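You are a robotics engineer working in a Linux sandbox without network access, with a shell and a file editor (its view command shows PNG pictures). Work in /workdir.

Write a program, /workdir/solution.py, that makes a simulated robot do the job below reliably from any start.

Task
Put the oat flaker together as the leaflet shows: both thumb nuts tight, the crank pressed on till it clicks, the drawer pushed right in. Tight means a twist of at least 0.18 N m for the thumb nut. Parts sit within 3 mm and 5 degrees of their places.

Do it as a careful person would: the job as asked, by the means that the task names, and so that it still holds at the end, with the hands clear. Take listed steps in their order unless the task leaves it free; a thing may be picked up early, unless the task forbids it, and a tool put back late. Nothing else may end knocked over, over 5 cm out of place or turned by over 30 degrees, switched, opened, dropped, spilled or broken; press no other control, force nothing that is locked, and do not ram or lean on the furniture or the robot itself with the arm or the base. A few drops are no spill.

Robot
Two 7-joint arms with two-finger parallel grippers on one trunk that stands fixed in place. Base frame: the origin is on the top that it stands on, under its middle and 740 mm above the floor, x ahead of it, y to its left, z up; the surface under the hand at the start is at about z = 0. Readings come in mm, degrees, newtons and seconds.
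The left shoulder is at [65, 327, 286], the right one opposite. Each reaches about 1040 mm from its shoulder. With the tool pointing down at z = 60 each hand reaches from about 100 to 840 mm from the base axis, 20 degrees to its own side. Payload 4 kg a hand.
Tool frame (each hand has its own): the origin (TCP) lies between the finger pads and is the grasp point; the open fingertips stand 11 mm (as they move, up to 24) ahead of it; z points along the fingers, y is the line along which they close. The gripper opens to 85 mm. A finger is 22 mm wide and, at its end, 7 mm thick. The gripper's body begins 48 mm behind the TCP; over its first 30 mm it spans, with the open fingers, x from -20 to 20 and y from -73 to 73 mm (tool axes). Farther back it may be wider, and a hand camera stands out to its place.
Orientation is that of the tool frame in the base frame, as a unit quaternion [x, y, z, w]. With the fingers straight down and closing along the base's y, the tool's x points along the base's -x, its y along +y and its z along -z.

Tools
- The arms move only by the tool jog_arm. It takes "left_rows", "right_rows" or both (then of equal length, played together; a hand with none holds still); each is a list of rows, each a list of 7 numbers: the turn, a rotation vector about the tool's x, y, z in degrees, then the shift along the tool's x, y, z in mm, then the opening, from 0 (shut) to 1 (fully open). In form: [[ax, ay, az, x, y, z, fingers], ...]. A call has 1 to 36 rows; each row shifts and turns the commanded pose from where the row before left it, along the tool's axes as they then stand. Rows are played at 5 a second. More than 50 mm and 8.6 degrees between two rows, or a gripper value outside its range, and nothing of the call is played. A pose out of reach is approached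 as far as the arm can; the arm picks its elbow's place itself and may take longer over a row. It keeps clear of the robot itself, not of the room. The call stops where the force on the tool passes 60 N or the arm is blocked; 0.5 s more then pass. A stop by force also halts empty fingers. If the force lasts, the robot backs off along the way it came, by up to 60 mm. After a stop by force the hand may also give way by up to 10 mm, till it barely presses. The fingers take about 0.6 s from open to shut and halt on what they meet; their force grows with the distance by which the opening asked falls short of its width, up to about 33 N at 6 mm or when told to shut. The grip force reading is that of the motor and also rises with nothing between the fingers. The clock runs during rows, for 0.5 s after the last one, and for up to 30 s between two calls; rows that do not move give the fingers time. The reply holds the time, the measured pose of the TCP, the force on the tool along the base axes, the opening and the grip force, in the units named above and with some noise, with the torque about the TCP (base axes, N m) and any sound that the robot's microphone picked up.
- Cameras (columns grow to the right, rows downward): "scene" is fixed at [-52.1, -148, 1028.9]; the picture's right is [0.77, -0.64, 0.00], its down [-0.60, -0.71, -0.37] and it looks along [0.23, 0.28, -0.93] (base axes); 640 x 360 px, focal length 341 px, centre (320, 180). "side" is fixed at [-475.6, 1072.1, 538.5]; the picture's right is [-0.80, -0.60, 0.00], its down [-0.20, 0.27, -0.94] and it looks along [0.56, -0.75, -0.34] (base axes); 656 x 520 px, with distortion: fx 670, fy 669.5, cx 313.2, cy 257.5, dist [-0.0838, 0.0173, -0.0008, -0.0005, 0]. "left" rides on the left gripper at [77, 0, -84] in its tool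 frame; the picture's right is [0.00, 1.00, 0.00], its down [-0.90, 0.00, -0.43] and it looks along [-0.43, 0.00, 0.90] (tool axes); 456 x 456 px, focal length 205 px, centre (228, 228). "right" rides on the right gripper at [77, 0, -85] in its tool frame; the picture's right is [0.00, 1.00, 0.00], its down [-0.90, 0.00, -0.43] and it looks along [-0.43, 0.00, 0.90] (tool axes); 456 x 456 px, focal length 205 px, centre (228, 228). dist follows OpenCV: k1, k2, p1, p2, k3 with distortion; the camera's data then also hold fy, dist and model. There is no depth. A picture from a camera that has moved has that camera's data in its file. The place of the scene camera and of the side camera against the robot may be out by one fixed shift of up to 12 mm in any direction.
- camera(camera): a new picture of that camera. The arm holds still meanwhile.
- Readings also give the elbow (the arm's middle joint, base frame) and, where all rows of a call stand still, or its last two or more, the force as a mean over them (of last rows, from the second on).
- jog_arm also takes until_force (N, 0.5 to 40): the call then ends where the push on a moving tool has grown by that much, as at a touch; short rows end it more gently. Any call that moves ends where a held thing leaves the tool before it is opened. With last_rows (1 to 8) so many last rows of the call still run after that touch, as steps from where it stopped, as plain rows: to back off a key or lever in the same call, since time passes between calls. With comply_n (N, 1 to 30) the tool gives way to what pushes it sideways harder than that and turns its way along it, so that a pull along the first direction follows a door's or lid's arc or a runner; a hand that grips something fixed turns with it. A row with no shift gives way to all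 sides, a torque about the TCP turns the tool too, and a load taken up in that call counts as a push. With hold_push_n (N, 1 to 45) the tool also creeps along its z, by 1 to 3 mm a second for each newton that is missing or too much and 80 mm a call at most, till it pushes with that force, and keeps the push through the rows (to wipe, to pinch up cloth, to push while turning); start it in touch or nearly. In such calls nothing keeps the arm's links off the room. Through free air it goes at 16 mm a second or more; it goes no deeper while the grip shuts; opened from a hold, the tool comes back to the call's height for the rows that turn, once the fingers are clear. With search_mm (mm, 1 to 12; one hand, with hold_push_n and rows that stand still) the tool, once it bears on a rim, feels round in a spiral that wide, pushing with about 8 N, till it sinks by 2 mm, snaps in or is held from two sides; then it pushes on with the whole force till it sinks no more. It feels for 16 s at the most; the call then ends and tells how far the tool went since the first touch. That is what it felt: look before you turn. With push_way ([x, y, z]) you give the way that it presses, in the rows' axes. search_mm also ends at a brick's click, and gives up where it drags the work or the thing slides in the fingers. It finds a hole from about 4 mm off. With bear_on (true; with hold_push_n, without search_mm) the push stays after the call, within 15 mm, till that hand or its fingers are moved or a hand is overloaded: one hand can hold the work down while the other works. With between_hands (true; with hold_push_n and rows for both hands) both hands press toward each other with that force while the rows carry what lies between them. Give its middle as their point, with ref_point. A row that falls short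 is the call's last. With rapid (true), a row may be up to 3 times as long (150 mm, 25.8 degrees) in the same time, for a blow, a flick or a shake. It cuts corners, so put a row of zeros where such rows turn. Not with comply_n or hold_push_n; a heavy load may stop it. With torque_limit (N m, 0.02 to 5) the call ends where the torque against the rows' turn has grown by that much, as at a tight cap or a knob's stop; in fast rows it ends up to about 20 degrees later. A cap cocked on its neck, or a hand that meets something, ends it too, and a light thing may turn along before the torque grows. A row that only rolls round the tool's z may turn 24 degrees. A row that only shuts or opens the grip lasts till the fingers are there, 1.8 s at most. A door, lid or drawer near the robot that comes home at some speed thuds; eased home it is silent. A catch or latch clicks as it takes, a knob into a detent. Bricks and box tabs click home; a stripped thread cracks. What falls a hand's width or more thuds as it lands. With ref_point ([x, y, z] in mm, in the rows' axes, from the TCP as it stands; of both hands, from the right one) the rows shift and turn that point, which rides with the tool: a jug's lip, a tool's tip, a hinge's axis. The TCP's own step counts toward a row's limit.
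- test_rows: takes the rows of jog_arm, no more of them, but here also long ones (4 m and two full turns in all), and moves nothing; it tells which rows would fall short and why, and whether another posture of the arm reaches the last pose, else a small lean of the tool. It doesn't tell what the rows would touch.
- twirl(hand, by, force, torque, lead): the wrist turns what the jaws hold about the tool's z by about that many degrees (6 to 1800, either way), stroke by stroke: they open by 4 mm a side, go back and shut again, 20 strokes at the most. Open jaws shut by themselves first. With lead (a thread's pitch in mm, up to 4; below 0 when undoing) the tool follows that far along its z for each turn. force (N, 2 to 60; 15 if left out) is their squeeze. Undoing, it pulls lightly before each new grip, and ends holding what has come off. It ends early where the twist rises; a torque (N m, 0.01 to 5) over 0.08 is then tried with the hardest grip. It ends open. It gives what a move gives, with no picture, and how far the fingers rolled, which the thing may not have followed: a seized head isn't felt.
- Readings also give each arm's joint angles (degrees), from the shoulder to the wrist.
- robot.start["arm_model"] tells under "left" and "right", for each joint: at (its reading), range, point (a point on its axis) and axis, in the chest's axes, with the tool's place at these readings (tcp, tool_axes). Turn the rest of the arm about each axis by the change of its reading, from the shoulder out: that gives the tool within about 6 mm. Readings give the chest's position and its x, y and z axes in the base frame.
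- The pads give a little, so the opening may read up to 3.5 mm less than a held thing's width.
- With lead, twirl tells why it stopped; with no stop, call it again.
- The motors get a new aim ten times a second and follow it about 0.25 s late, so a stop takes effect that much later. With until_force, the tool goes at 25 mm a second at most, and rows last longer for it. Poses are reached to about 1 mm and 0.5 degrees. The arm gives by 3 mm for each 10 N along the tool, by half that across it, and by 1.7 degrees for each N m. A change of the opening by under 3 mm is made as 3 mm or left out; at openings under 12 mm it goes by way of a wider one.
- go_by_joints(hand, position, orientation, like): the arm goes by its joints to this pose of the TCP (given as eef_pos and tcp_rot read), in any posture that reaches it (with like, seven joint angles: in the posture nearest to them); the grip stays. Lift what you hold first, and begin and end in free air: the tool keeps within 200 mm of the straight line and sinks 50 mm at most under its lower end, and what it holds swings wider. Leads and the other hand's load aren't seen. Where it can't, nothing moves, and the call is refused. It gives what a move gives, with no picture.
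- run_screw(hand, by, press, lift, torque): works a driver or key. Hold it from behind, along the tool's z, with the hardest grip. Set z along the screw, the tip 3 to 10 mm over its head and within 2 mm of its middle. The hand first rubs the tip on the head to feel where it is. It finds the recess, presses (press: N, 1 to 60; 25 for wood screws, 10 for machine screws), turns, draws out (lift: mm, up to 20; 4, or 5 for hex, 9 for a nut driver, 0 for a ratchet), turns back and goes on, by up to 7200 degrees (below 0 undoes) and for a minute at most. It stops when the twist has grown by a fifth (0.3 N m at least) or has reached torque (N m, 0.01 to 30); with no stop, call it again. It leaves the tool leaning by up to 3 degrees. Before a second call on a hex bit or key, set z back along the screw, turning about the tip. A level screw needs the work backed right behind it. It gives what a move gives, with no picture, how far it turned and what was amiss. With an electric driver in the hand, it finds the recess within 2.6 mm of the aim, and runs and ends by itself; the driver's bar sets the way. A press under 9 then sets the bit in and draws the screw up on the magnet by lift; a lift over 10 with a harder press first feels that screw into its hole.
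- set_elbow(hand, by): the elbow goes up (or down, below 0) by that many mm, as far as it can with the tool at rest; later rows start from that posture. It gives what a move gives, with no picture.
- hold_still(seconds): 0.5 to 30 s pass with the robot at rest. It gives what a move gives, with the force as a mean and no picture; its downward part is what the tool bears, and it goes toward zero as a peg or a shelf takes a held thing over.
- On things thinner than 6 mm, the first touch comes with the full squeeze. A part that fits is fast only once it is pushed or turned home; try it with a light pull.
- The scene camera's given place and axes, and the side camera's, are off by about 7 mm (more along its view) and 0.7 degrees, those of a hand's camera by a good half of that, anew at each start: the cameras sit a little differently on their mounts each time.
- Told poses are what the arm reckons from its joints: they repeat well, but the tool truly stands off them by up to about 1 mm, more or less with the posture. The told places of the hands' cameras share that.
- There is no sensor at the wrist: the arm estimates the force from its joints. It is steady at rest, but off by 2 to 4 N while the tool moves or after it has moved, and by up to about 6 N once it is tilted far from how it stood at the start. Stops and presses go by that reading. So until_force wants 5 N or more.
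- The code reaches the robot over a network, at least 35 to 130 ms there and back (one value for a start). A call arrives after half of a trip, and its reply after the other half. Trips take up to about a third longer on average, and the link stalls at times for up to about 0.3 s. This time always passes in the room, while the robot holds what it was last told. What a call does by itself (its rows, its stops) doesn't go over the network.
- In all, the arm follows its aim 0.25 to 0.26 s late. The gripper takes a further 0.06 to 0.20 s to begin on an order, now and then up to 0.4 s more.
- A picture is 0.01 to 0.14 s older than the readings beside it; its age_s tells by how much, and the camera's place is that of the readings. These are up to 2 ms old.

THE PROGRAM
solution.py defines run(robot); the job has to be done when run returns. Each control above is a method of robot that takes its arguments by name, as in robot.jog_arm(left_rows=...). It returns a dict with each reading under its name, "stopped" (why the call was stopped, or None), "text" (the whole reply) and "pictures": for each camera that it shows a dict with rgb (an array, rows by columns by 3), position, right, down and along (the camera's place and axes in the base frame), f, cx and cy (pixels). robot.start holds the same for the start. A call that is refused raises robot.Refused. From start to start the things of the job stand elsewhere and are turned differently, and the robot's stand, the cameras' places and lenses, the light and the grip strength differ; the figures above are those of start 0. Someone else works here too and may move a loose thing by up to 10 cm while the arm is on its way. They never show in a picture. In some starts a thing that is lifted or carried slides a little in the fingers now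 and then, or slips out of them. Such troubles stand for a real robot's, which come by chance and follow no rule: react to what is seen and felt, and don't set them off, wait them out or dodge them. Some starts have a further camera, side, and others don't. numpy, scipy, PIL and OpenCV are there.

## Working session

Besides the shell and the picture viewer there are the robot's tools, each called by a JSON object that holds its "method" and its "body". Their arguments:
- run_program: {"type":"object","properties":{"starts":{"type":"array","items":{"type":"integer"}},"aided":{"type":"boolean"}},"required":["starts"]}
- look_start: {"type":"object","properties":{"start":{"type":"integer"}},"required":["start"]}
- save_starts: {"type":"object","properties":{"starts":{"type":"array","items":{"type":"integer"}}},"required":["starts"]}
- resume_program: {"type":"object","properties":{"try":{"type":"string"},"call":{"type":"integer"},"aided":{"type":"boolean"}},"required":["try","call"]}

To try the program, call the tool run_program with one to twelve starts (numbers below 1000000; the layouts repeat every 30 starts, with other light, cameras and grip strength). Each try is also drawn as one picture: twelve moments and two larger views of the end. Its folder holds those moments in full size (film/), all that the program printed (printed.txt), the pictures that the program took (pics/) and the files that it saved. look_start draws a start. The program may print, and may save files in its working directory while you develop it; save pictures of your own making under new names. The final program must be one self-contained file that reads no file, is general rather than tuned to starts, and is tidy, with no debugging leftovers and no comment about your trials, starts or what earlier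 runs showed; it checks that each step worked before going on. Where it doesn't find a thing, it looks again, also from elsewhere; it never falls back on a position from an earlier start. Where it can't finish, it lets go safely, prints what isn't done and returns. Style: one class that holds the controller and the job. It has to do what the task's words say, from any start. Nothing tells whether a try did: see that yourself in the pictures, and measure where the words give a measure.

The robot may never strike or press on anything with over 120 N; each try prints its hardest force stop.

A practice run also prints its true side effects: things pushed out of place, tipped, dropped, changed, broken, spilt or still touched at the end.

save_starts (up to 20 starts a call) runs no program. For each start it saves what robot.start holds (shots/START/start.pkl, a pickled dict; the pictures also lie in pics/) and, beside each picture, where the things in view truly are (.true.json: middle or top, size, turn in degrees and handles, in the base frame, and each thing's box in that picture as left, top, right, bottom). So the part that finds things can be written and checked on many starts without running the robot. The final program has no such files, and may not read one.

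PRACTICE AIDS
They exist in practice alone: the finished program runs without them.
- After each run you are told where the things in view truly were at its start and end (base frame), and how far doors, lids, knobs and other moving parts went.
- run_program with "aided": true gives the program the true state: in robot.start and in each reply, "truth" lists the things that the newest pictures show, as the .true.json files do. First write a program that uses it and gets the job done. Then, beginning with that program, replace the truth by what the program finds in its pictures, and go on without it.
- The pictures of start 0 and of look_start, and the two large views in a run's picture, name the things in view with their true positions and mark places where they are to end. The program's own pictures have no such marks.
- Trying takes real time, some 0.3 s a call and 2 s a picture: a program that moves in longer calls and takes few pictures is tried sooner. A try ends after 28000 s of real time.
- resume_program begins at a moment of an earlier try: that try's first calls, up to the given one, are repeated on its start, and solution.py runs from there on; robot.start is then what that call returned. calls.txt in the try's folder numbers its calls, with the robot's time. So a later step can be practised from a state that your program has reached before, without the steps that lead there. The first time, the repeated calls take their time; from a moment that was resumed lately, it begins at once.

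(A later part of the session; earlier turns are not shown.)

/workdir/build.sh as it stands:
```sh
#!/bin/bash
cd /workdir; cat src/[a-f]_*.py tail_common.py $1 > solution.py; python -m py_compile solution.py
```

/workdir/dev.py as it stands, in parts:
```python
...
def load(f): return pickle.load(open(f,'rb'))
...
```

```bash
cd /workdir && cat src/f_job.py
```

```text
# ---------------------------------------------------------------- the controller and the job

class Trouble(Exception):
    """A step did not work out."""


class Dropped(Trouble):
    """A part has left the fingers."""


HANDS = ("left", "right")
POINTING_DOWN = np.diag([-1.0, 1.0, -1.0])
CAMERA_PLACE, CAMERA_LEAN = (77, 0, -84), 25.5
SURVEY = [(220, 270, 480, 0, 60), (220, 400, 400, 20, 25), (480, 100, 400, 90, 25), (400, 300, 400, 150, 25),
          (220, 130, 400, 190, 25), (340, 440, 400, 270, 25)]
JOINT_ROOM = np.array([168, 120, 168, 143, 168, 112, 168])


class FlakerAssembly:
    def __init__(self, robot):
        self.robot = robot
        self.reading = robot.start
        self.things = {}
        self.arms = {hand: self.make_arm(hand) for hand in HANDS}
        self.skins = {}
        self.fitted = []

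    def make_arm(self, hand):
        model = self.robot.start["arm_model"][hand]
        sign = np.sign(model["axis"][0][2])
        chest = np.array(self.robot.start["chest position"])
        return Rec(hand=hand, side=1 if hand == "left" else -1, shoulder=chest + model["point"][0] * (X + Y),
                   signs=np.array([sign, 1, -sign, 1, -sign, 1, -sign]), aim=self.tool(hand),
                   opening=FULL_OPENING, mount=np.eye(4), held=None, parked=False)

    # ------------------------------------------------------------ readings and plain moves

    def tool(self, hand):
        return pose(self.reading[hand + "_eef_pos"], Rotation.from_quat(self.reading[hand + "_tcp_rot"]).as_matrix())

    def joints(self, hand):
        return np.array(self.reading[hand + "_joint angles"])

    def width(self, hand):
        return self.reading[hand + "_grip_width"]

    def force(self, hand):
        return np.array(self.reading[hand + "_force"])

    def sound(self):
        return [line for line in self.reading["text"].splitlines() if "sound" in line or "hear" in line or "click" in line]

    def other(self, hand):
        return HANDS[hand == "left"]

    def call(self, control, **arguments):
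        self.reading = getattr(self.robot, control)(**arguments)
        return self.reading["stopped"]

    def rows(self, hand, path):
        """The rows that lead the commanded pose along a path."""
        arm = self.arms[hand]
        steps = [inv(a) @ b for a, b in zip([arm.aim] + path, path)]
        fingers = float(np.clip(arm.opening / FULL_OPENING, 0, 1))
        return [[*rotvec(s[:3, :3]).tolist(), *s[:3, 3].tolist(), fingers] for s in steps]

    def follow(self, hand, path, **options):
        """Plays a path of poses; returns why it was stopped, if it was."""
        arm = self.arms[hand]
        arm.parked = False
        for first in range(0, len(path), 36):
            piece = path[first:first + 36]
            stopped = self.call("jog_arm", **{hand + "_rows": self.rows(hand, piece)}, **options)
            here = self.tool(hand)
            if stopped and "on the row's line" in stopped:
                passed = [T for a, b in zip([arm.aim] + piece, piece) for T in between(a, b, 0.25, 0.25)]
                arm.aim = min(passed, key=lambda T: sum(apart(T, here)))
            else:
                arm.aim = piece[-1]
            shift, twist = apart(arm.aim, here)
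            if shift > 2.5 or twist > 1.5 or "hold_push_n" in options:
                arm.aim = here
            elif not options:
                arm.aim = nudged(arm.aim, 0.15 * gap(arm.aim, here))
            self.check_grip(hand)
            if stopped:
                return stopped
        return None

    def check_grip(self, hand):
        """Keeps track of a held part, and tells if it is gone."""
        arm = self.arms[hand]
        if arm.held:
            name = arm.held.name
            self.things[name].pose = self.tool(hand) @ arm.held.grip
            if "left the tool" in (self.reading["stopped"] or "") or self.width(hand) < 0.5 * arm.held.width:
                arm.held = None
                raise Dropped(f"the {name} slipped out of the fingers")

    def glide(self, hand, goal, step=30.0, **options):
        """Moves in a straight line."""
        return self.follow(hand, between(self.arms[hand].aim, goal, step, min(8.0, step)), **options)

    def set_fingers(self, hand, opening):
        self.arms[hand].opening = min(opening, FULL_OPENING)
        self.follow(hand, [self.arms[hand].aim] * 3)

    def reaches(self, hand, path):
        rows = self.rows(hand, path[::-1][::len(path) // 36 + 1][::-1])
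        return "fall short" not in self.robot.test_rows(**{hand + "_rows": rows})["text"]

    # ------------------------------------------------------------ room to move

    def posture(self, hand, T):
        """The easiest joint angles for a tool pose and their cost, or None."""
        arm = self.arms[hand]
        joints, elbows, wrist = postures(arm, T)
        if not len(joints) or (abs(wrist[1]) > 620 and wrist[2] < 260):
            return None
        cost = (np.maximum(abs(joints) - (JOINT_ROOM - (40, 30, 40, 12, 40, 20, 40)), 0)
                / (25, 20, 25, 8, 25, 15, 25)) ** 2
        cost = cost.sum(1) + (np.tile(SWIVELS, 4) / 0.6) ** 2 + (joints[:, 2] / 110) ** 2 + (joints[:, 4] / 110) ** 2
        cost += (np.maximum(55 - joints[:, 3], 0) / 12) ** 2
        cost[(abs(joints) > JOINT_ROOM).any(1)] = np.inf
        t = np.linspace(0, 1, 6)[:, None, None]
        hand_line = np.linspace(wrist, T[:3, 3] - 60 * T[:3, 2], 6)
        links = np.concatenate([elbows + t * (wrist - elbows), np.repeat(hand_line[:, None], len(elbows), 1)])
        posts = TRUNK + [(a.shoulder * (X + Y), a.shoulder, 52) for a in self.arms.values()]
        for a, b, radius in posts:
            cost[(line_distance(links, a, b) < radius + 55).any(0)] = np.inf
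        best = np.argmin(cost)
        return Rec(joints=joints[best], cost=cost[best]) if np.isfinite(cost[best]) else None

    def hand_points(self, opening):
        key = int(round(opening))
        if key not in self.skins:
            solids = gripper_solids(key)
            wrist = np.vstack([circle(-z * Z, Z, 48, 12)[0] for z in range(200, 360, 20)])
            self.skins[key] = np.vstack([skin(solids[:6], 7), skin(solids[6:], 16), wrist])
        return self.skins[key]

    def room(self, points, ignore=(), extra=()):
        """The least distance of some points from the table and the known things."""
        points = points.reshape(-1, 3)
        least = points[:, 2].min()
        for thing in [t for name, t in self.things.items() if name not in ignore] + list(extra):
            form = SHAPES[thing.kind]
            local = place(inv(thing.pose), points)
            near = ((local > form.corners.min(0) - 25) & (local < form.corners.max(0) + 25)).all(1)
            if near.any():
                least = min(least, clearance(form.body, local[near]).min())
        for arm in self.arms.values():
            least = min(least, line_distance(points, arm.shoulder * (X + Y), arm.shoulder).min() - 50)
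        return min(least, 25.0)

    def hand_room(self, poses, opening, ignore=(), extra=()):
        points = self.hand_points(opening)
        return self.room(np.array([place(T, points) for T in poses]), ignore, extra)

    def rise_over_loose_things(self, points, ignore):
        """How far some points must rise to pass over the loose things, even ones that were shifted unseen."""
        rise = 40 - points[:, 2].min()
        for name in {seat.name for seat in SEATS} & set(self.things) - set(self.fitted) - set(ignore):
            corners = place(self.things[name].pose, SHAPES[self.things[name].kind].corners)
            near = np.linalg.norm((points - corners.mean(0))[:, :2], axis=1) < 130
            if near.any():
                rise = max(rise, corners[:, 2].max() + 10 - points[near, 2].min())
        return rise

    def route(self, hand, goal, swing):
        """A path to the goal that keeps as low over the things as is safe, or None."""
        arm = self.arms[hand]
        points, ignore = self.hand_points(self.width(hand)), ()
        if arm.held:
            ignore = (arm.held.name,)
            points = np.vstack([points, place(arm.held.grip, SHAPES[self.things[arm.held.name].kind].points[::3])])
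        ends = [(T, self.room(place(T, points), ignore)) for T in (arm.aim, goal)]
        line, heights = sweep(arm.aim, goal, swing), []
        for T in line:
            need = min(16, *(room - 1.5 + 0.3 * np.linalg.norm((T - end)[:2, 3]) for end, room in ends))
            lowest = min(arm.aim[2, 3], goal[2, 3]) if arm.held else T[2, 3]
            if len(line) > 3:
                lowest = max(lowest, T[2, 3] + self.rise_over_loose_things(place(T, points), ignore))
            clear = (h for h in np.arange(lowest, max(lowest + 60, 420), 12)
                     if self.room(place(raised(T, h), points), ignore) >= need and self.posture(hand, raised(T, h)))
            heights.append(next(clear, None))
            if heights[-1] is None:
                return None
        if any(h > T[2, 3] + 1 for h, T in zip(heights, line)) or arm.held:
            heights = np.r_[heights[0], heights, heights[-1]]
            heights = np.max([heights[:-2], heights[1:-1], heights[2:]], 0)
            heights[0], heights[-1] = max(heights[0], arm.aim[2, 3]), max(heights[-1], goal[2, 3])
            heights = np.minimum(np.maximum.accumulate(heights), np.maximum.accumulate(heights[::-1])[::-1])
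        stops = [arm.aim] + [raised(T, h) for T, h in zip(line, heights)] + [goal]
        return [T for a, b in zip(stops, stops[1:]) if sum(apart(a, b)) > 0.01 for T in between(a, b, 32, 8.3)] or [goal]

    def travel(self, hand, goal):
        """Brings the hand to a pose in free air."""
        arm = self.arms[hand]
        plan = self.posture(hand, goal)
        if plan is None:
            raise Trouble("a pose is out of reach")
        change = (plan.joints - self.joints(hand)) * arm.signs
        if arm.held or abs(change[[0, 2, 4]]).max() < 110:
            path = self.route(hand, goal, change[::2] @ (1, 1, -1, -1))
            if path and self.reaches(hand, path):
                self.arrive(hand, path)
                if arm.held or abs(plan.joints - self.joints(hand)).max() < 75:
                    return
                print("  ODD POSTURE", self.joints(hand), plan.joints)
        print("  gbj", hand, bool(arm.held), self.joints(hand), plan.joints)
        self.go_by_joints(hand, goal)

    def arrive(self, hand, path):
        stopped = self.follow(hand, path)
        if stopped:
            raise Trouble(stopped)
        shift, twist = apart(self.tool(hand), path[-1])
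        if shift > 6 or twist > 3:
            raise Trouble(f"the {hand} hand fell short of a pose")

    def go_by_joints(self, hand, goal):
        """Rises, changes the arm's posture high over the table, and comes down to the goal."""
        arm = self.arms[hand]
        if arm.aim[2, 3] < 330:
            self.glide(hand, shifted(arm.aim, (340 - arm.aim[2, 3]) * Z))
        reason = "no posture found"
        inward = unit((arm.shoulder - goal[:3, 3]) * (X + Y))
        for back, height in itertools.product((0, 100, 200, -100), (380, 330)):
            above = shifted(raised(goal, max(height, goal[2, 3])), back * inward)
            plan = self.posture(hand, above)
            if plan is None:
                continue
            try:
                stopped = self.call("go_by_joints", hand=hand, position=above[:3, 3].tolist(), like=plan.joints.tolist(),
                                    orientation=Rotation.from_matrix(above[:3, :3]).as_quat().tolist())
            except self.robot.Refused as refusal:
                reason = str(refusal)
                continue
            arm.parked = False
            arm.aim = self.tool(hand) if stopped else above
            self.check_grip(hand)
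            if stopped:
                raise Trouble(stopped)
            path = self.route(hand, goal, 0)
            if not (path and self.reaches(hand, path)):
                raise Trouble("the way down is out of reach")
            return self.arrive(hand, path)
        raise Trouble(reason)

    def park(self, hand):
        arm = self.arms[hand]
        if not arm.parked:
            self.travel(hand, pose((280, 580 * arm.side, 400), turn(Z, 110 * arm.side) @ POINTING_DOWN))
            arm.parked = True

    # ------------------------------------------------------------ looking

    def snap(self, hand):
        """A picture from a hand's camera, with the gripper masked out."""
        view = make_view(self.robot.camera(camera=hand)["pictures"][hand], self.arms[hand].mount)
        view.tool = self.tool(hand)
        for solid in gripper_solids(self.width(hand))[:7]:
            hull = cv2.convexHull(project(view, place(view.tool, solid))[0].round().astype(np.int32))
            mask = cv2.fillConvexPoly(np.zeros(view.free.shape, np.uint8), hull, 1)
            view.free &= cv2.dilate(mask, np.ones((5, 5), np.uint8)) == 0
        return view

    def look_from(self, hand, eye, azimuth, lean):
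        """A picture from a place, looking toward an azimuth and so far from straight down; None if out of reach."""
        R = turn(Z, azimuth) @ turn(Y, CAMERA_LEAN - lean) @ POINTING_DOWN
        T = pose(np.subtract(eye, R @ CAMERA_PLACE), R)
        if not self.posture(hand, T) or self.hand_room([T], FULL_OPENING) < 20:
            return None
        self.travel(hand, T)
        return self.snap(hand)

    def look_at(self, hand, target, distance, azimuth, lean):
        """A picture of a point from about so far off, or None."""
        for stretch in (1, 1.25, 1.55):
            eye = target + stretch * distance * turn(Z, azimuth) @ turn(Y, -lean) @ Z
            view = self.look_from(hand, eye, azimuth, lean + 8)
            if view:
                return view
        return None

    def survey(self, hand):
        """Pictures of the hand's side of the table from high over everything."""
        side = self.arms[hand].side
        self.park(self.other(hand))
        views = [self.look_from(hand, (x, side * y, z), side * azimuth, lean) for x, y, z, azimuth, lean in SURVEY]
        return [view for view in views if view]

    def look_around(self, point, distance=260):
        """Pictures of a place from four sides, taken by the nearer hand."""
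        hand = HANDS[int(point[1] < 0)]
        side = self.arms[hand].side
        self.park(self.other(hand))
        if self.arms[hand].opening < FULL_OPENING:
            self.set_fingers(hand, FULL_OPENING)
        azimuths = (15, 100, 185, 275)[::1 if self.joints(hand)[6] > 0 else -1]
        views = [self.look_at(hand, point, distance, side * azimuth, 22) for azimuth in azimuths]
        return [view for view in views if view]

    def neighbours(self, name, T, within=190):
        """The things that may hide a part, as fit() takes them."""
        return [(SHAPES[t.kind], t.pose, 0.3) for n, t in self.things.items()
                if n != name and np.linalg.norm((t.pose - T)[:2, 3]) < within and t.kind in SHAPES]

    def calibrate(self, hand):
        """Finds how the hand's camera truly sits by looking at the frame from all round."""
        arm, frame = self.arms[hand], self.things["frame"]
        self.park(self.other(hand))
        top = place(frame.pose, (0, 0, 110))
        views = [self.look_at(hand, top, 195, arm.side * azimuth, lean)
                 for azimuth, lean in ((270, 30), (200, 8), (140, 36), (110, 20), (80, 5), (20, 22))]
        views = [view for view in views if view]
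        frame.pose, arm.mount, score = fit_mount(SHAPES["frame"], frame.pose, views)
        print(hand, "camera", gap(np.eye(4), arm.mount), "frame", frame.pose[:3, 3], score, len(views))

    def see_frame(self, views, slack=4.5):
        """Corrects the place of the frame, and with it that of the parts fitted so far."""
        frame = self.things["frame"]
        seen = refine(SHAPES["frame"], frame.pose, views, (1.5, 1.5, 0.7, 0.2, 0.2, 1),
                      self.neighbours("frame", frame.pose), slack)
        print("  frame", gap(frame.pose, seen.pose), round(seen.score, 2), seen.count)
        shift = seen.pose @ inv(frame.pose)
        for name in ["frame"] + self.fitted:
            self.things[name].pose = shift @ self.things[name].pose
        return seen

    def see_held(self, hand, view):
        """Finds how the part sits in the fingers; tells whether it has slid."""
        held = self.arms[hand].held
        thing = self.things[held.name]
        seen = fit_in_hand(SHAPES[thing.kind], view.tool @ held.grip, view, self.neighbours(held.name, thing.pose))
        grip = inv(view.tool) @ seen.pose
        print("  held", gap(held.grip, grip), round(seen.score, 2), seen.count, self.error(held.name, seen.pose))
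        shift, twist = apart(held.grip, grip)
        held.grip, thing.pose = grip, seen.pose
        return shift > 1.2 or twist > 2

    def see_lying(self, name, views):
        thing = self.things[name]
        tilt = 6 if thing.kind == "block" else 0.5
        seen = refine(SHAPES[thing.kind], thing.pose, views, (3, 3, 0.8, tilt, tilt, 3), self.neighbours(name, thing.pose), 6)
        print("  lying", name, gap(thing.pose, seen.pose), round(seen.score, 2), seen.count, self.error(name, seen.pose))
        thing.pose = seen.pose
        return seen

    # ------------------------------------------------------------ choosing a grasp

    def in_frame(self, T):
        return self.things["frame"].pose @ T

    def way(self, seat):
        return self.things["frame"].pose[:3, :3] @ seat.way

    def plan(self, name, goals, approach, most_lean):
        """The best hand and grasp for bringing a part to one of the goals (pose, cost), or None.

        approach holds the shifts from a goal that the hand passes on its way in.
        """
        thing = self.things[name]
        pairs = []
        for grasp in grasps(thing.kind, thing.pose):
            grasp.relative = inv(thing.pose) @ grasp.tool
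            for goal, cost in goals:
                tool = goal @ grasp.relative
                lean = angle_between(tool[:3, 2], -Z)
                if lean <= most_lean:
                    pairs.append((cost + grasp.cost + (lean / 30) ** 2, grasp, goal, tool))
        known, best = {}, None

        def effort(hand, T):
            key = hand, (T[:3] * (9, 9, 9, 0.2)).round().astype(int).tobytes()
            if key not in known:
                known[key] = self.posture(hand, T)
            return known[key]

        for base_cost, grasp, goal, tool in sorted(pairs, key=lambda pair: pair[0]):
            if best and base_cost > best.cost:
                break
            for hand in HANDS:
                stops = grasp.tool, shifted(grasp.tool, 110 * Z), shifted(tool, approach[0]), shifted(tool, approach[-1])
                if not all(effort(hand, T) for T in stops):
                    continue
                take, put = effort(hand, stops[0]), effort(hand, stops[2])
                across = max(0, -self.arms[hand].side * grasp.tool[1, 3]) / 120
                cost = base_cost + take.cost + put.cost + across + abs(take.joints - put.joints).max() / 150
                if best and cost > best.cost:
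                    continue
                if grasp.opening is None:
                    grasp.opening = self.approach_opening(name, grasp)
                if grasp.opening and self.hand_room([shifted(tool, by) for by in approach], grasp.width + 5, (name,)) > 0.8:
                    best = Rec(cost=cost, hand=hand, grasp=grasp, goal=goal)
        return best

    def approach_opening(self, name, grasp):
        """The widest useful opening with which the hand gets down to a grasp, or 0."""
        if self.hand_room([grasp.tool], grasp.width, (name,)) > 0.8:
            for spare in (22, 15, 9):
                opening = min(grasp.width + spare, FULL_OPENING)
                if self.hand_room([shifted(grasp.tool, d * Z) for d in (0, 15, 35)], opening) > 1.5:
                    return opening
        return 0

    def plan_fitting(self, seat):
        goals = [(self.in_frame(seat.pose @ S), cost) for S, cost in variants(seat.kind)]
        approach = [-d * self.way(seat) for d in np.linspace(seat.short, seat.depth + 20, 4)]
        return self.plan(seat.name, goals, approach, seat.lean)

    # ------------------------------------------------------------ picking and fitting

    def pick(self, name, option):
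        hand, grasp = option.hand, option.grasp
        arm, thing = self.arms[hand], self.things[name]
        self.park(self.other(hand))
        if arm.opening < FULL_OPENING:
            self.set_fingers(hand, FULL_OPENING)
        rise = 35 + np.ptp(place(thing.pose, SHAPES[thing.kind].corners)[:, 2]) / 2
        self.travel(hand, shifted(grasp.tool, (rise + 40) * Z))
        views = [self.snap(hand)]
        self.glide(hand, shifted(grasp.tool, rise * Z))
        views.append(self.snap(hand))
        self.see_lying(name, views)
        tool = thing.pose @ grasp.relative
        if thing.kind == "nut":
            tool = pose(tool[:3, 3], grasp.tool[:3, :3])
        arm.opening = grasp.opening
        self.follow(hand, between(arm.aim, shifted(tool, rise * Z), 5, 3) + [shifted(tool, rise * Z)] * 2)
        stopped = self.glide(hand, tool, 5, until_force=9)
        if stopped:
            raise Trouble(stopped)
        self.set_fingers(hand, 0)
        print("picked", name, hand, "lean", grasp.lean, "width", self.width(hand), self.reading[hand + "_grasp_force"], self.joints(hand))
        arm.held = Rec(name=name, grip=inv(self.tool(hand)) @ thing.pose, width=self.width(hand))
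        arm.held.grip[1, 3] = inv(grasp.relative)[1, 3]
        self.glide(hand, shifted(arm.aim, 16 * Z), 6)

    def line_up(self, hand, seat, variant):
        """Holds the part just off its seat and corrects its place by sight; returns the seated tool pose."""
        arm, way = self.arms[hand], self.way(seat)

        def hover(distance):
            return shifted(self.in_frame(variant) @ inv(arm.held.grip), -(seat.depth + distance) * way)

        if apart(arm.aim, hover(15))[0] > 30:
            self.travel(hand, hover(15))
        for look in range(4):
            view = self.snap(hand)
            slid = self.see_held(hand, view)
            self.see_frame([view])
            self.glide(hand, hover(6), 6)
            if look and not slid:
                break
        return hover(-seat.depth)

    def left_to_go(self, hand, tool, way):
        return (tool - self.tool(hand))[:3, 3] @ way

    def insert(self, hand, seat, variant):
        """Brings the held part into its seat, looking again after each miss."""
        arm = self.arms[hand]
        for aside in (0, 0, 1.2, -1.2, 0):
            way = self.way(seat)
            tool = self.line_up(hand, seat, variant)
            tool = shifted(tool, aside * unit(tool[:3, 0] - (tool[:3, 0] @ way) * way))
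            beyond = -seat.short if seat.kind in ("long roller", "drawer") else 3
            enough = seat.short + min(3.5, 0.5 * (seat.depth - seat.short))
            self.glide(hand, shifted(tool, -self.left_to_go(hand, tool, way) * way), 3)
            stopped = self.glide(hand, shifted(tool, beyond * way), 2.5, until_force=7)
            print("  insert left", round(self.left_to_go(hand, tool, way), 1), "off", gap(tool, self.tool(hand)), self.force(hand), bool(stopped), self.sound())
            if self.left_to_go(hand, tool, way) > enough and seat.feel:
                self.follow(hand, [arm.aim] * 3, hold_push_n=7, search_mm=seat.feel, push_way=(way @ arm.aim[:3, :3]).tolist())
                print("  search:", self.reading["stopped"], gap(tool, self.tool(hand)), self.force(hand), self.sound())
            if self.left_to_go(hand, tool, way) < enough:
                return
            self.glide(hand, shifted(arm.aim, (self.left_to_go(hand, tool, way) - seat.depth - 8) * way), 4)
        raise Trouble(f"the {seat.name} does not go in")

    def release(self, hand, spare=6, rise=45):
        arm = self.arms[hand]
        width, arm.held = arm.held.width, None
        self.set_fingers(hand, max(width + spare, 13))
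        self.glide(hand, shifted(arm.aim, rise * Z), 10)

    def push_pose(self, hand, point, way):
        """The pose in which the edge of the shut fingertips meets a point, for a level push along way."""
        aside = np.cross(Z, way)
        options = []
        for lean, swing, facing in itertools.product((15, 25, 35, 45, 55, 65), (0, -20, 20, -40, 40), (1, -1)):
            R = turn(way, swing) @ turn(aside, -lean) @ np.c_[facing * way, -facing * aside, -Z]
            T = pose(point - R @ (11 * facing, 0, fingertip(0)), R)
            plans = [self.posture(hand, shifted(T, by)) for by in (8 * way, -25 * way, 90 * Z - 25 * way)]
            if all(plans) and self.hand_room([shifted(T, -d * way) for d in (9, 25)], 0) > 5:
                options.append((plans[0].cost + ((lean - 45) / 25) ** 2 + (swing / 25) ** 2, T))
        if not options:
            raise Trouble(f"the {hand} hand has no room to push")
        return min(options, key=lambda option: option[0])[1]

    def ready_to_push(self, hand, point, way):
        """Brings the shut fingers to 12 mm before a point; returns the pose that touches it."""
        T = self.push_pose(hand, point, way)
        self.set_fingers(hand, 0)
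        self.travel(hand, shifted(T, -12 * way))
        return T

    def fit_part(self, seat):
        option = self.plan_fitting(seat)
        if option is None:
            raise Trouble("no grasp for " + seat.name)
        hand = option.hand
        variant = inv(self.things["frame"].pose) @ option.goal
        print("== plan", seat.name, hand, "cost", round(option.cost, 1), "lean", option.grasp.lean, "z", (option.goal @ option.grasp.relative)[:3, 2])
        self.pick(seat.name, option)
        self.insert(hand, seat, variant)
        return hand, variant
```

```bash
cd /workdir && cat tail_common.py tail_aided.py tail_survey.py && echo ------- && cat t3.py && echo ------ && cat bundle.py ov.py dev.py && ls runs runs/014_start0 && cat runs/014_start0/log.txt
```

```text
import pickle,traceback
np.set_printoptions(precision=2,suppress=True,linewidth=200)
SHAPES.setdefault('leaflet',shape([prism((-210,210),[(-96,0),(96,0),(96,265),(92,265)])],step=8))
SHAPES.setdefault('board',shape([box((-110,110),(-100,100),(0,8))],step=6))
KIND={'oat flaker frame':'frame','bearing block':'block','roller cover':'cover','oat hopper':'hopper','oat drawer':'drawer','thumb nut':'nut','flaker crank':'crank','oat flaker leaflet':'leaflet','hopper board':'board','roller board':'board'}
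def from_truth(truth):
    out={}
    for t in truth:
        n=t['name']
        if 'size' not in t: continue
        T=pose(t['centre'],turn(Z,t['yaw']))
        k=KIND.get(n,n)
        if k not in SHAPES: continue
        if k=='frame': T=T@pose((0,20,-78))
        if k=='short roller': T=T@spin(Z,-90)
        if k=='long roller': T=T@spin(Z,-90)@pose((-14.3,0,0))
        if k=='block': T=T@(spin(Y,180) if t['tilt']>170 else np.eye(4))@pose((0,0,2.7))
        if k=='cover': T=T@pose((0,0,-3))
        if k=='hopper': T=T@pose((0,0,-39))
        if k=='nut': T=T@pose((0,0,-8.7))
        if k=='drawer': T=T@pose((0,10,-23))
        if k=='crank': T=T@spin(Z,5)@pose((-34.5,-29,0))@spin(X,90)
        if k in('leaflet','board'): T[2,3]=0
        name=n if k=='board' else k
        if k in('block','nut'): name=('left ' if 'left '+k not in out else 'right ')+k
        out[name]=Rec(kind=k,pose=T)
    return out
CENTRE={'frame':(0,-20,78),'long roller':(14.5,0,0),'block':(0,0,-3),'cover':(0,0,3),'hopper':(0,0,39),'nut':(0,0,8.7),'drawer':(0,-10,23),'crank':(33,0,-30)}
def instrument(j,dump=True):
    robot=j.robot;cam=robot.camera;last={}
    def camera(**k):
        r=cam(**k);last['truth']=r.get('truth');return r
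    robot.camera=camera
    snap=j.snap;cnt=[0]
    def s2(hand):
        v=snap(hand);cnt[0]+=1
        if dump: pickle.dump(dict(view=vars(v)|dict(image=v.image.astype(np.uint8)),things={n:vars(t) for n,t in j.things.items()},hand=hand,held=j.arms[hand].held and vars(j.arms[hand].held),truth=last['truth']),open(f'v{cnt[0]:03d}.pkl','wb'))
        return v
    j.snap=s2
    def error(name,T):
        k=j.things[name].kind;c=place(T,CENTRE.get(k,(0,0,0)))
        ts=[t for t in last.get('truth') or [] if KIND.get(t['name'],t['name'])==k and 'centre' in t]
        if not ts: return f'[v{cnt[0]}]'
        t=min(ts,key=lambda t:np.linalg.norm(c-t['centre']))
        return f"[v{cnt[0]}] err {(c-t['centre']).round(1)} tilt {angle_between(T[:3,0 if k in ROLLERS+('crank',) else 2],Z):.1f}/{t['tilt']}"
    j.error=error;j.last=last
def relocate(j,name=None):
    tr=from_truth(j.last['truth'])
    for n,t in j.things.items():
        if n in j.fitted or any(a.held and a.held.name==n for a in j.arms.values()): continue
        c=[u for u in tr.values() if u.kind==t.kind and not any(np.linalg.norm((u.pose-o.pose)[:3,3])<8 for m,o in j.things.items() if m!=n and o.kind==t.kind)]
        if c:
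            u=min(c,key=lambda u:np.linalg.norm((u.pose-t.pose)[:3,3]));d=np.linalg.norm((u.pose-t.pose)[:3,3])
            if 7<d<(400 if n==name else 110): print('  MOVED',n,(u.pose-t.pose)[:3,3]);t.pose=u.pose
def prepare(robot,survey=True):
    j=FlakerAssembly(robot); j.things=from_truth(robot.start['truth']); instrument(j)
    pickle.dump(robot.start['truth'],open('truth.pkl','wb'))
    if survey:
        for h in('right','left'): j.survey(h)
    for h in('left','right'): j.calibrate(h)
    pickle.dump({h:a.mount for h,a in j.arms.items()},open('mounts.pkl','wb'))
    sl=j.see_lying
    def see_lying(name,views): relocate(j);return sl(name,views)
    j.see_lying=see_lying
    return j
def attempt(j,s):
    for k in range(3):
        try: return j.fit_part(s)
        except Trouble as t:
            print('TROUBLE',t)
            for h,a in j.arms.items():
                if a.held: raise
                if not a.parked:
                    j.call('hold_still',seconds=1.5);j.set_fingers(h,max(j.width(h),40));j.glide(h,raised(a.aim,max(250,a.aim[2,3])));j.snap(h);relocate(j,s.name)
def done(j,hand,s,variant):
    j.things[s.name].pose=j.in_frame(variant);j.fitted.append(s.name)
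    j.set_fingers(hand,85.3);v=j.snap(hand);j.see_frame([v]);j.see_lying(s.name,[v])
def run(robot):
    j=prepare(robot)
    for s in SEATS[:6]:
        hand,variant=attempt(j,s)
        if s.kind=='nut':
            print('  at',j.tool(hand)[:3,3],j.joints(hand))
            for i in range(4):
                j.call('twirl',hand=hand,by=720,lead=1.25,torque=0.25)
                print(j.reading['stopped'],j.reading['text'].split('clock')[0],j.tool(hand)[:3,3],j.joints(hand),j.reading['clock'])
            print(j.reading['text'][:1200])
            j.arms[hand].aim=j.tool(hand)
        j.release(hand,5)
        done(j,hand,s,variant)
def run(robot):
    j=FlakerAssembly(robot); j.things=from_truth(robot.start['truth']); instrument(j)
    pickle.dump(robot.start['truth'],open('truth.pkl','wb'))
    import builtins;pr=builtins.print;log=[];builtins.print=lambda *a:log.append(' '.join(map(str,a)))
    n=[]
    try:
        for h in('right','left'): n.append(len(j.survey(h)))
        j.calibrate('left');n.append(len(j.look_around(j.things['roller board'].pose[:3,3]+20*Z)))
        j.calibrate('right');n.append(len(j.look_around(j.things['hopper board'].pose[:3,3]+20*Z)))
    finally:
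        pickle.dump({h:a.mount for h,a in j.arms.items()},open('mounts.pkl','wb'));pickle.dump((j.last['truth'],n),open('end.pkl','wb'))
        open('log.txt','w').write('\n'.join(log));builtins.print=pr
-------
from bundle import *
exec(open('tail_common.py').read())
R=sys.argv[1]+'/'
mounts=load(R+'mounts.pkl');tr=from_truth(load(R+'truth.pkl'))
V=[]
for i in range(1,25):
    v,th,d=lv(R+'v%03d.pkl'%i);v.pose=v.told@mounts[d['hand']];V.append(v)
charts={}
for kind,cell,floors in(('frame',4,[0]),('leaflet',8,[0]),('board',4,[0]),('drawer',2.5,[0,8]),('hopper',2.5,[0,8]),('cover',2.5,[0,8,18]),('long roller',2.5,[0,9]),('short roller',2.5,[0,9]),('crank',2.5,[0,8]),('block',2.5,[0,8]),('nut',2.5,[0,8])):
    t=time.time()
    if cell not in charts: charts[cell]=make_chart(V[:12] if cell>2.5 else V,(-60,-560),(680,620),cell)
    c=[x for fl in floors for x in sightings(kind,RESTS[kind][0],charts[cell],fl)]
    c.sort(key=lambda x:-x[0]);out=[];t=time.time()-t
    for s,T in c[:6]:
        e=min(np.linalg.norm(middle(kind,T)-middle(kind,u.pose)) for u in tr.values() if u.kind==kind)
        r=refine(SHAPES[kind],T,nearest_views(V,middle(kind,T)),(3,3,2,.5,.5,3),(),cell*1.5)
        e2=min(np.linalg.norm(middle(kind,r.pose)-middle(kind,u.pose)) for u in tr.values() if u.kind==kind)
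        out.append(f'{s:.2f}/{r.score:.2f}({e:.0f},{e2:.0f})')
    print(f'{kind:12s} {t:.1f}s',' '.join(out))
ch=charts[2.5]
def show(z):
    a,b=chart_level(ch,round(z/2.5));return cv2.cvtColor((np.clip(np.hypot(a,b)*300,0,255)).astype(np.uint8)[::-1,::-1],cv2.COLOR_GRAY2BGR)
mont([show(z) for z in (0,25,37,78)],'tmp/a.png',2)
------
from dev import *
import inspect
def lv(f):
    d=load(f);v=Rec(**d['view']);v.image=v.image.astype(np.float32);v.field=None
    th={n:Rec(**t) for n,t in d['things'].items() if t['kind'] in SHAPES}
    if d.get('held'): th[d['held']['name']].pose=v.tool@d['held']['grip']
    return v,th,d
def defaults(f): return {k:p.default for k,p in inspect.signature(f).parameters.items()}
def bundle(make,par,groups,fixed=(),reaches=(2,1.5,1.5,1.2,1,1),sig=1.0):
    """groups: Rec(views,T,spread,axes,which)"""
    names=[k for k in par if k not in fixed];p0=dict(par);par=dict(par);n=len(names)
    for reach in reaches:
        N=np.eye(n)/sig**2;b=np.array([p0[k]-par[k] for k in names])/sig**2;sc=[]
        forms={}
        for g in groups:
            if g.which not in forms: forms[g.which]=[make(which=g.which,**par)]+[make(which=g.which,**{**par,k:par[k]+0.1}) for k in names]
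            F=forms[g.which]
            r=fit(F[0],g.T,g.views,g.spread,(reach,reach),g.others,g.axes);g.T=r.pose;sc.append(r.score)
            A=[];O=[];W=[]
            for v in g.views:
                P,uv,nr=edges_in_view(F[0],g.T,v,g.others)
                if len(P)<5: continue
                off,st,sl=edge_terms(F[0],g.T,v,reach,g.others);J=[]
                for f in F[1:]:
                    P2,t2=outline(f,place(inv(g.T),v.pose[:3,3]));P2=place(g.T,P2)
                    d=np.linalg.norm(P[:,None]-P2[None],axis=2);i=d.argmin(1)
                    j=((project(v,P2[i])[0]-uv)*nr).sum(1)/0.1;j[d.min(1)>0.35]=0;J.append(j)
                A.append(np.c_[np.array(J).T,sl]);O.append(off);W.append(weights(off,st,reach))
            A=np.vstack(A);O=np.concatenate(O);W=np.concatenate(W)/(0.4*reach)**2/len(g.views)**.5/3
            H=A.T*W@A;r=A.T*W@O
            fr=np.kron(np.eye(2),g.axes);H[n:,n:]+=fr@np.diag(np.asarray(g.spread,float)**-2)@fr.T
            K=H[:n,n:]@np.linalg.inv(H[n:,n:]);N+=H[:n,:n]-K@H[n:,:n];b+=r[:n]-K@r[n:]
        st=np.linalg.solve(N,b)
        for k,s in zip(names,st): par[k]+=s
    sd=np.sqrt(np.diag(np.linalg.inv(N)))
    print({k:f'{par[k]:.2f}+-{s:.2f}' for k,s in zip(names,sd)},'score',np.round(sc,2),np.mean(sc).round(3))
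    return par
def group(files,name,spread=(3,3,1,.5,.5,3),which=0):
    L=[lv(f) for f in files];th=L[-1][1];T=th[name].pose
    oth=[(SHAPES[t.kind],t.pose,0.3) for n,t in th.items() if n!=name and np.linalg.norm((t.pose-T)[:2,3])<190]
    held=L[0][2].get('held')
    if held: spread=(2,.5,2,.7,3,.7)
    return Rec(views=[l[0] for l in L],T=T,T0=T,spread=spread,axes=L[0][0].tool[:3,:3] if held else np.eye(3),others=oth,which=which,held=held)
# overlay of models on dumped views: ov.py out cols scale [c=x0,y0,x1,y1] files
import sys,pickle
from dev import *
from PIL import Image
out,cols,sc=sys.argv[1],int(sys.argv[2]),float(sys.argv[3]);fs=sys.argv[4:];crop=None;raw=False
while fs[0].startswith('c=') or fs[0]=='raw':
    if fs[0]=='raw': raw=True
    else: crop=[int(x) for x in fs[0][2:].split(',')]
    fs=fs[1:]
ims=[]
for f in fs:
    d=pickle.load(open(f,'rb'));v=Rec(**d['view']);im=v.image.copy();v.image=v.image.astype(np.float32)
    c=crop or [0,0,im.shape[1],im.shape[0]]
    im=cv2.resize(im[c[1]:c[3],c[0]:c[2]],None,fx=sc,fy=sc,interpolation=cv2.INTER_CUBIC)
    th={n:Rec(**t) for n,t in d['things'].items() if t['kind'] in SHAPES}
    if d.get('held'): th[d['held']['name']].pose=v.tool@d['held']['grip']
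    if not raw:
      for n,t in th.items():
        oth=[(SHAPES[o.kind],o.pose,0.3) for m,o in th.items() if m!=n]
        p,uv,nr=edges_in_view(SHAPES[t.kind],t.pose,v,oth)
        col=(255,0,255) if d.get('held') and d['held']['name']==n else (0,255,0)
        for u in uv: cv2.circle(im,(int((u[0]+.5-c[0])*sc),int((u[1]+.5-c[1])*sc)),1,col,-1)
    cv2.putText(im,f.split('/')[-1],(4,14),0,0.5,(255,255,0),1)
    ims.append(im)
h,w=max(i.shape[0] for i in ims),max(i.shape[1] for i in ims)
M=np.zeros((h*((len(ims)+cols-1)//cols),w*cols,3),np.uint8)
for i,im in enumerate(ims): M[i//cols*h:i//cols*h+im.shape[0],i%cols*w:i%cols*w+im.shape[1]]=im
Image.fromarray(M).save(out)
import sys,glob,pickle,time
for f in sorted(glob.glob('/workdir/src/[a-e]_*.py')): exec(compile(open(f).read(),f,'exec'))
from mont import mont
np.set_printoptions(precision=2,suppress=True,linewidth=170)
def load(f): return pickle.load(open(f,'rb'))
_free=np.ones((456,456),np.uint8)
for sg in(1,-1):
    cv2.fillPoly(_free,[np.array([(228+sg*x,y) for x,y in[(62,255),(105,255),(135,300),(240,325),(240,460),(0,460),(0,350),(62,330)]],np.int32)],0)
_free[:3]=0;_free[:,:3]=0;_free[:,-3:]=0
def mkview(p,d=np.zeros(6)):
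    if isinstance(p,str):p=load(p)
    R=Rotation.from_matrix(np.array([p['right'],p['down'],p['along']]).T).as_matrix()
    told=pose(p['position'],R)
    return Rec(image=p['rgb'].astype(np.float32),told=told,pose=told@nudged(np.eye(4),d),f=p['f'],centre=np.array([p['cx']-.5,p['cy']-.5]),free=_free>0,blockers=[])
def draw(view,items,s=3,pad=25,gain=1.0,size=None,flip=True):
    im=np.clip(view.image[:,:,::-1]*gain,0,255).astype(np.uint8)
    im=cv2.resize(im,None,fx=s,fy=s,interpolation=cv2.INTER_CUBIC);U=[]
    for k,(form,T) in enumerate(items):
        P,uv,n=edges_in_view(form,T,view,[(f2,T2,0.3) for j,(f2,T2) in enumerate(items) if j!=k]);U.append(uv)
        for u in (uv+.5)*s-.5: cv2.circle(im,tuple(int(round(x*8)) for x in u),6,(0,255,0),-1,cv2.LINE_AA,3)
    U=np.vstack(U)
    if len(U) and pad is not None:
        a=np.maximum(U.min(0)-pad,0).astype(int)*s;b=(U.max(0)+pad).astype(int)*s
        im=im[a[1]:b[1],a[0]:b[0]]
    if flip: im=np.ascontiguousarray(im[::-1,::-1])
    if size: k=size/max(im.shape[:2]);im=cv2.resize(im,None,fx=k,fy=k,interpolation=cv2.INTER_AREA)
    return im
runs:
003_start3
004_start3
005_start3
006_start3
007_start3
008_start3
009_start7
010_start7
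011_start4
012_start4
013_start4
014_start0
014_start1
014_start10
014_start11
014_start13
014_start2
014_start20
014_start27
014_start5
014_start9

runs/014_start0:
calls.txt
end.pkl
film
film.png
log.txt
mounts.pkl
pics
printed.txt
solution.py
truth.pkl
v001.pkl
v002.pkl
v003.pkl
v004.pkl
v005.pkl
v006.pkl
v007.pkl
v008.pkl
v009.pkl
v010.pkl
v011.pkl
v012.pkl
v013.pkl
v014.pkl
v015.pkl
v016.pkl
v017.pkl
v018.pkl
v019.pkl
v020.pkl
v021.pkl
v022.pkl
v023.pkl
v024.pkl
v025.pkl
v026.pkl
v027.pkl
v028.pkl
v029.pkl
v030.pkl
v031.pkl
v032.pkl
  gbj left False [120.4 -33.7  83.2  91.4  33.5  92.6 143.2] [-48.65   2.57   0.    86.82   0.    90.61 118.65]
  gbj right False [  7.  -28.7  -8.9 108.1   5.1  66.9 163. ] [-104.82  -20.4   -59.19  111.43  -17.45   80.28 -149.54]
  gbj right False [-102.5  -16.3  -59.8  110.   -14.1   79.2 -153.4] [19.79 19.1  -0.   81.65 -0.48 79.08 70.3 ]
  gbj left False [  8.5 -28.5  -8.6 108.1   6.2  67.2 162.1] [-104.89  -20.4   -59.22  111.42  -17.46   80.28 -149.5 ]
  gbj left False [-101.5  -15.8  -59.6  110.1  -13.4   78.9 -154.2] [19.76 19.09  0.   81.67 -0.48 79.08 70.33]
left camera [-1.05  0.48 -0.71 -0.03 -0.02 -0.3 ] frame [324.62 164.83  -0.02] 0.6531331133130717 6
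right camera [ 1.28  1.21 -4.13 -0.08 -0.05 -0.04] frame [323.99 164.76   0.02] 0.5919846831329617 6
  ODD POSTURE [ -41.3   39.3 -112.6  137.2   44.3   68.    67.5] [ 33.68  -6.02  -0.   138.53   4.81  44.62 127.98]
  gbj right False [ -41.3   39.3 -112.6  137.2   44.3   68.    67.5] [ 33.68  -6.02  -0.   138.53   4.81  44.62 127.98]
```

View /workdir/start0/pics/000_scene.png

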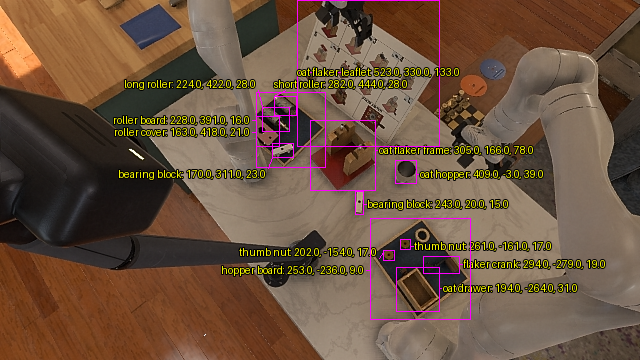

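```bash
cd /workdir && python -c "
import pickle
for s in (0,1,2,5,9,10,11,13,20,27):
    t,n=pickle.load(open(f'runs/014_start{s}/end.pkl','rb'));print(s,n)
t=pickle.load(open('runs/014_start0/truth.pkl','rb'))
for x in t: print({k:v for k,v in x.items()})
"; python ov.py tmp/a.png 4 0.8 raw runs/014_start0/v0{01,02,03,04,05,06,07,08,09,10,11,12}.pkl
```

```text
0 [6, 6, 4, 4]
1 [6, 6, 4, 4]
2 [6, 6, 4, 4]
5 [6, 6, 4, 4]
9 [6, 6, 4, 4]
10 [6, 6, 4, 4]
11 [6, 6, 4, 4]
13 [6, 6, 4, 4]
20 [6, 6, 4, 4]
27 [6, 6, 4, 4]
{'name': 'oat flaker frame', 'centre': [305.0, 166.0, 78.0], 'size': [150.0, 160.0, 156.0], 'yaw': -93.0, 'tilt': 0, 'foot_top_z': [0.0, 156.0]}
{'name': 'short roller', 'centre': [282.0, 444.0, 28.0], 'size': [36.0, 36.0, 99.0], 'yaw': 7.0, 'tilt': 90, 'foot_top_z': [7.0, 49.0]}
{'name': 'long roller', 'centre': [224.0, 422.0, 28.0], 'size': [36.0, 36.0, 128.0], 'yaw': 7.0, 'tilt': 90, 'foot_top_z': [7.0, 49.0]}
{'name': 'bearing block', 'centre': [170.0, 311.0, 23.0], 'size': [18.0, 68.0, 30.0], 'yaw': -108.0, 'tilt': 0, 'foot_top_z': [8.0, 38.0]}
{'name': 'bearing block', 'centre': [243.0, 20.0, 15.0], 'size': [18.0, 68.0, 30.0], 'yaw': -47.0, 'tilt': 0, 'foot_top_z': [0.0, 30.0]}
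{'name': 'roller cover', 'centre': [163.0, 418.0, 21.0], 'size': [114.0, 52.0, 6.0], 'yaw': -83.0, 'tilt': 0, 'foot_top_z': [18.0, 24.0]}
{'name': 'oat hopper', 'centre': [409.0, -3.0, 39.0], 'size': [58.0, 58.0, 78.0], 'yaw': -139.0, 'tilt': 0, 'foot_top_z': [0.0, 78.0]}
{'name': 'oat drawer', 'centre': [194.0, -264.0, 31.0], 'size': [62.0, 115.0, 46.0], 'yaw': 173.0, 'tilt': 0, 'foot_top_z': [8.0, 54.0]}
{'name': 'thumb nut', 'centre': [202.0, -154.0, 17.0], 'size': [28.0, 28.0, 17.0], 'yaw': -97.0, 'tilt': 0, 'foot_top_z': [8.0, 25.0]}
{'name': 'thumb nut', 'centre': [261.0, -161.0, 17.0], 'size': [28.0, 28.0, 17.0], 'yaw': -97.0, 'tilt': 0, 'foot_top_z': [8.0, 25.0]}
{'name': 'flaker crank', 'centre': [294.0, -279.0, 19.0], 'size': [22.0, 82.0, 66.0], 'yaw': -102.0, 'tilt': 90, 'foot_top_z': [8.0, 30.0]}
{'name': 'oat flaker leaflet', 'centre': [523.0, 330.0, 133.0], 'size': [420.0, 193.0, 265.0], 'yaw': -82.0, 'tilt': 0, 'foot_top_z': [0.0, 265.0]}
{'name': 'hopper board', 'centre': [253.0, -236.0, 9.0], 'size': [220.0, 200.0, 17.0], 'yaw': -97.0, 'tilt': 0, 'foot_top_z': [0.0, 17.0]}
{'name': 'roller board', 'centre': [228.0, 391.0, 16.0], 'size': [220.0, 200.0, 31.0], 'yaw': -83.0, 'tilt': 0, 'foot_top_z': [0.0, 31.0]}
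```

View /workdir/tmp/a.png

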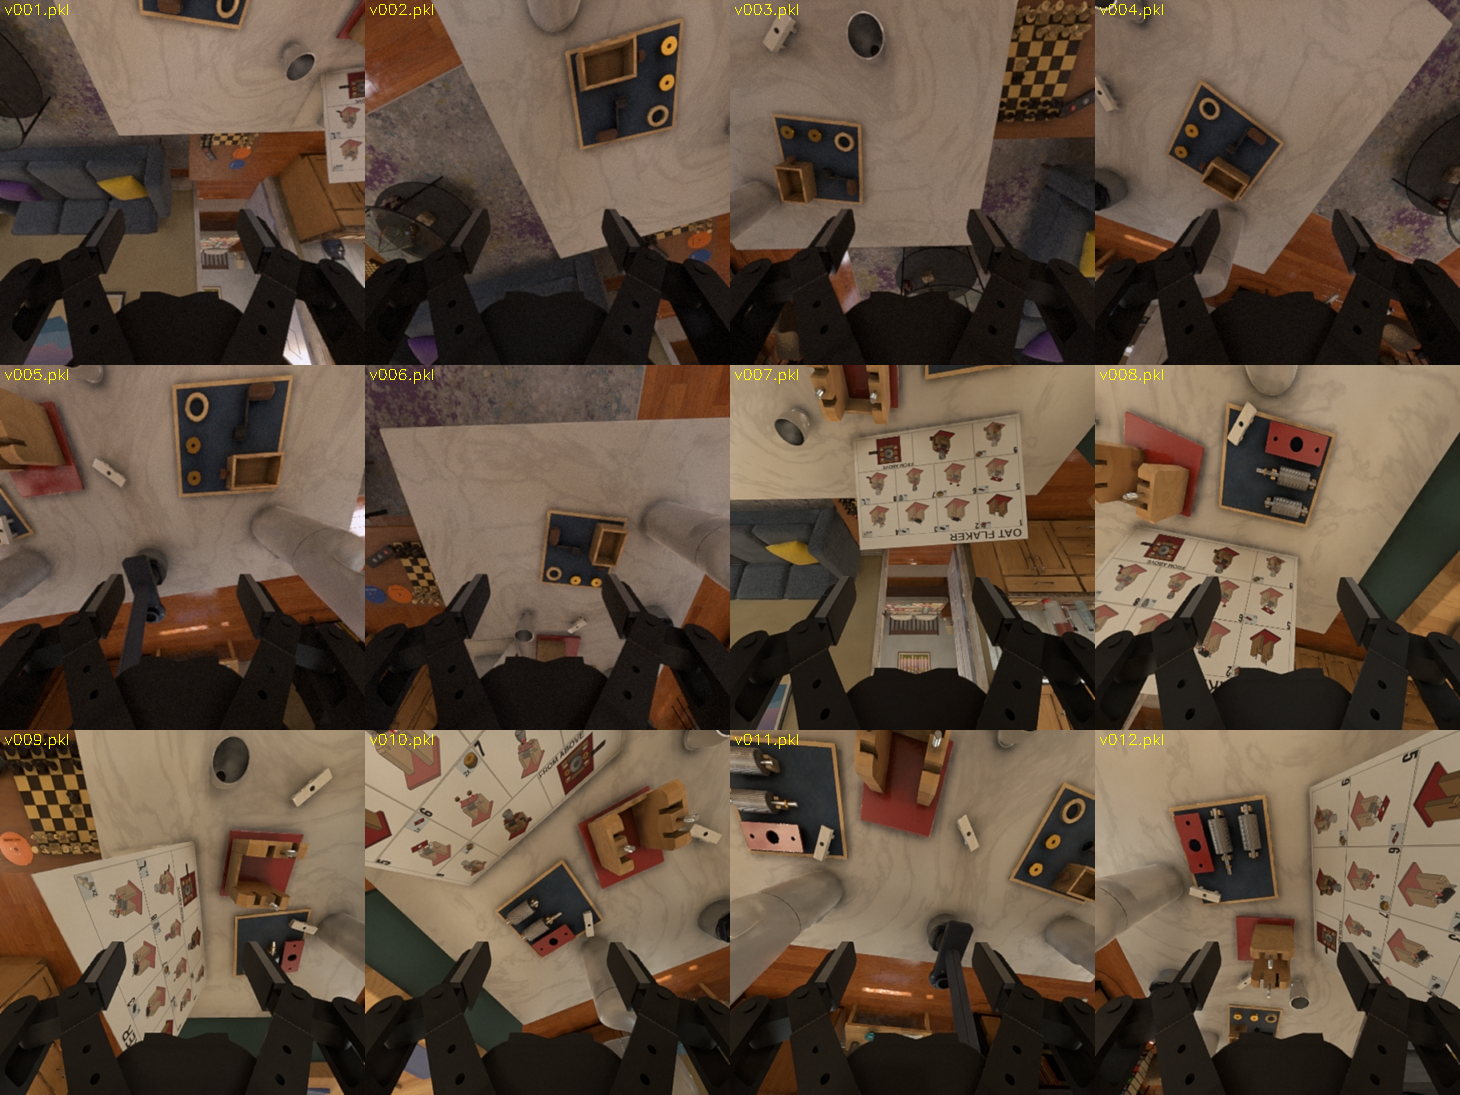

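```bash
cd /workdir && ./build.sh tail_aided.py && echo ok
```

```text
ok
```

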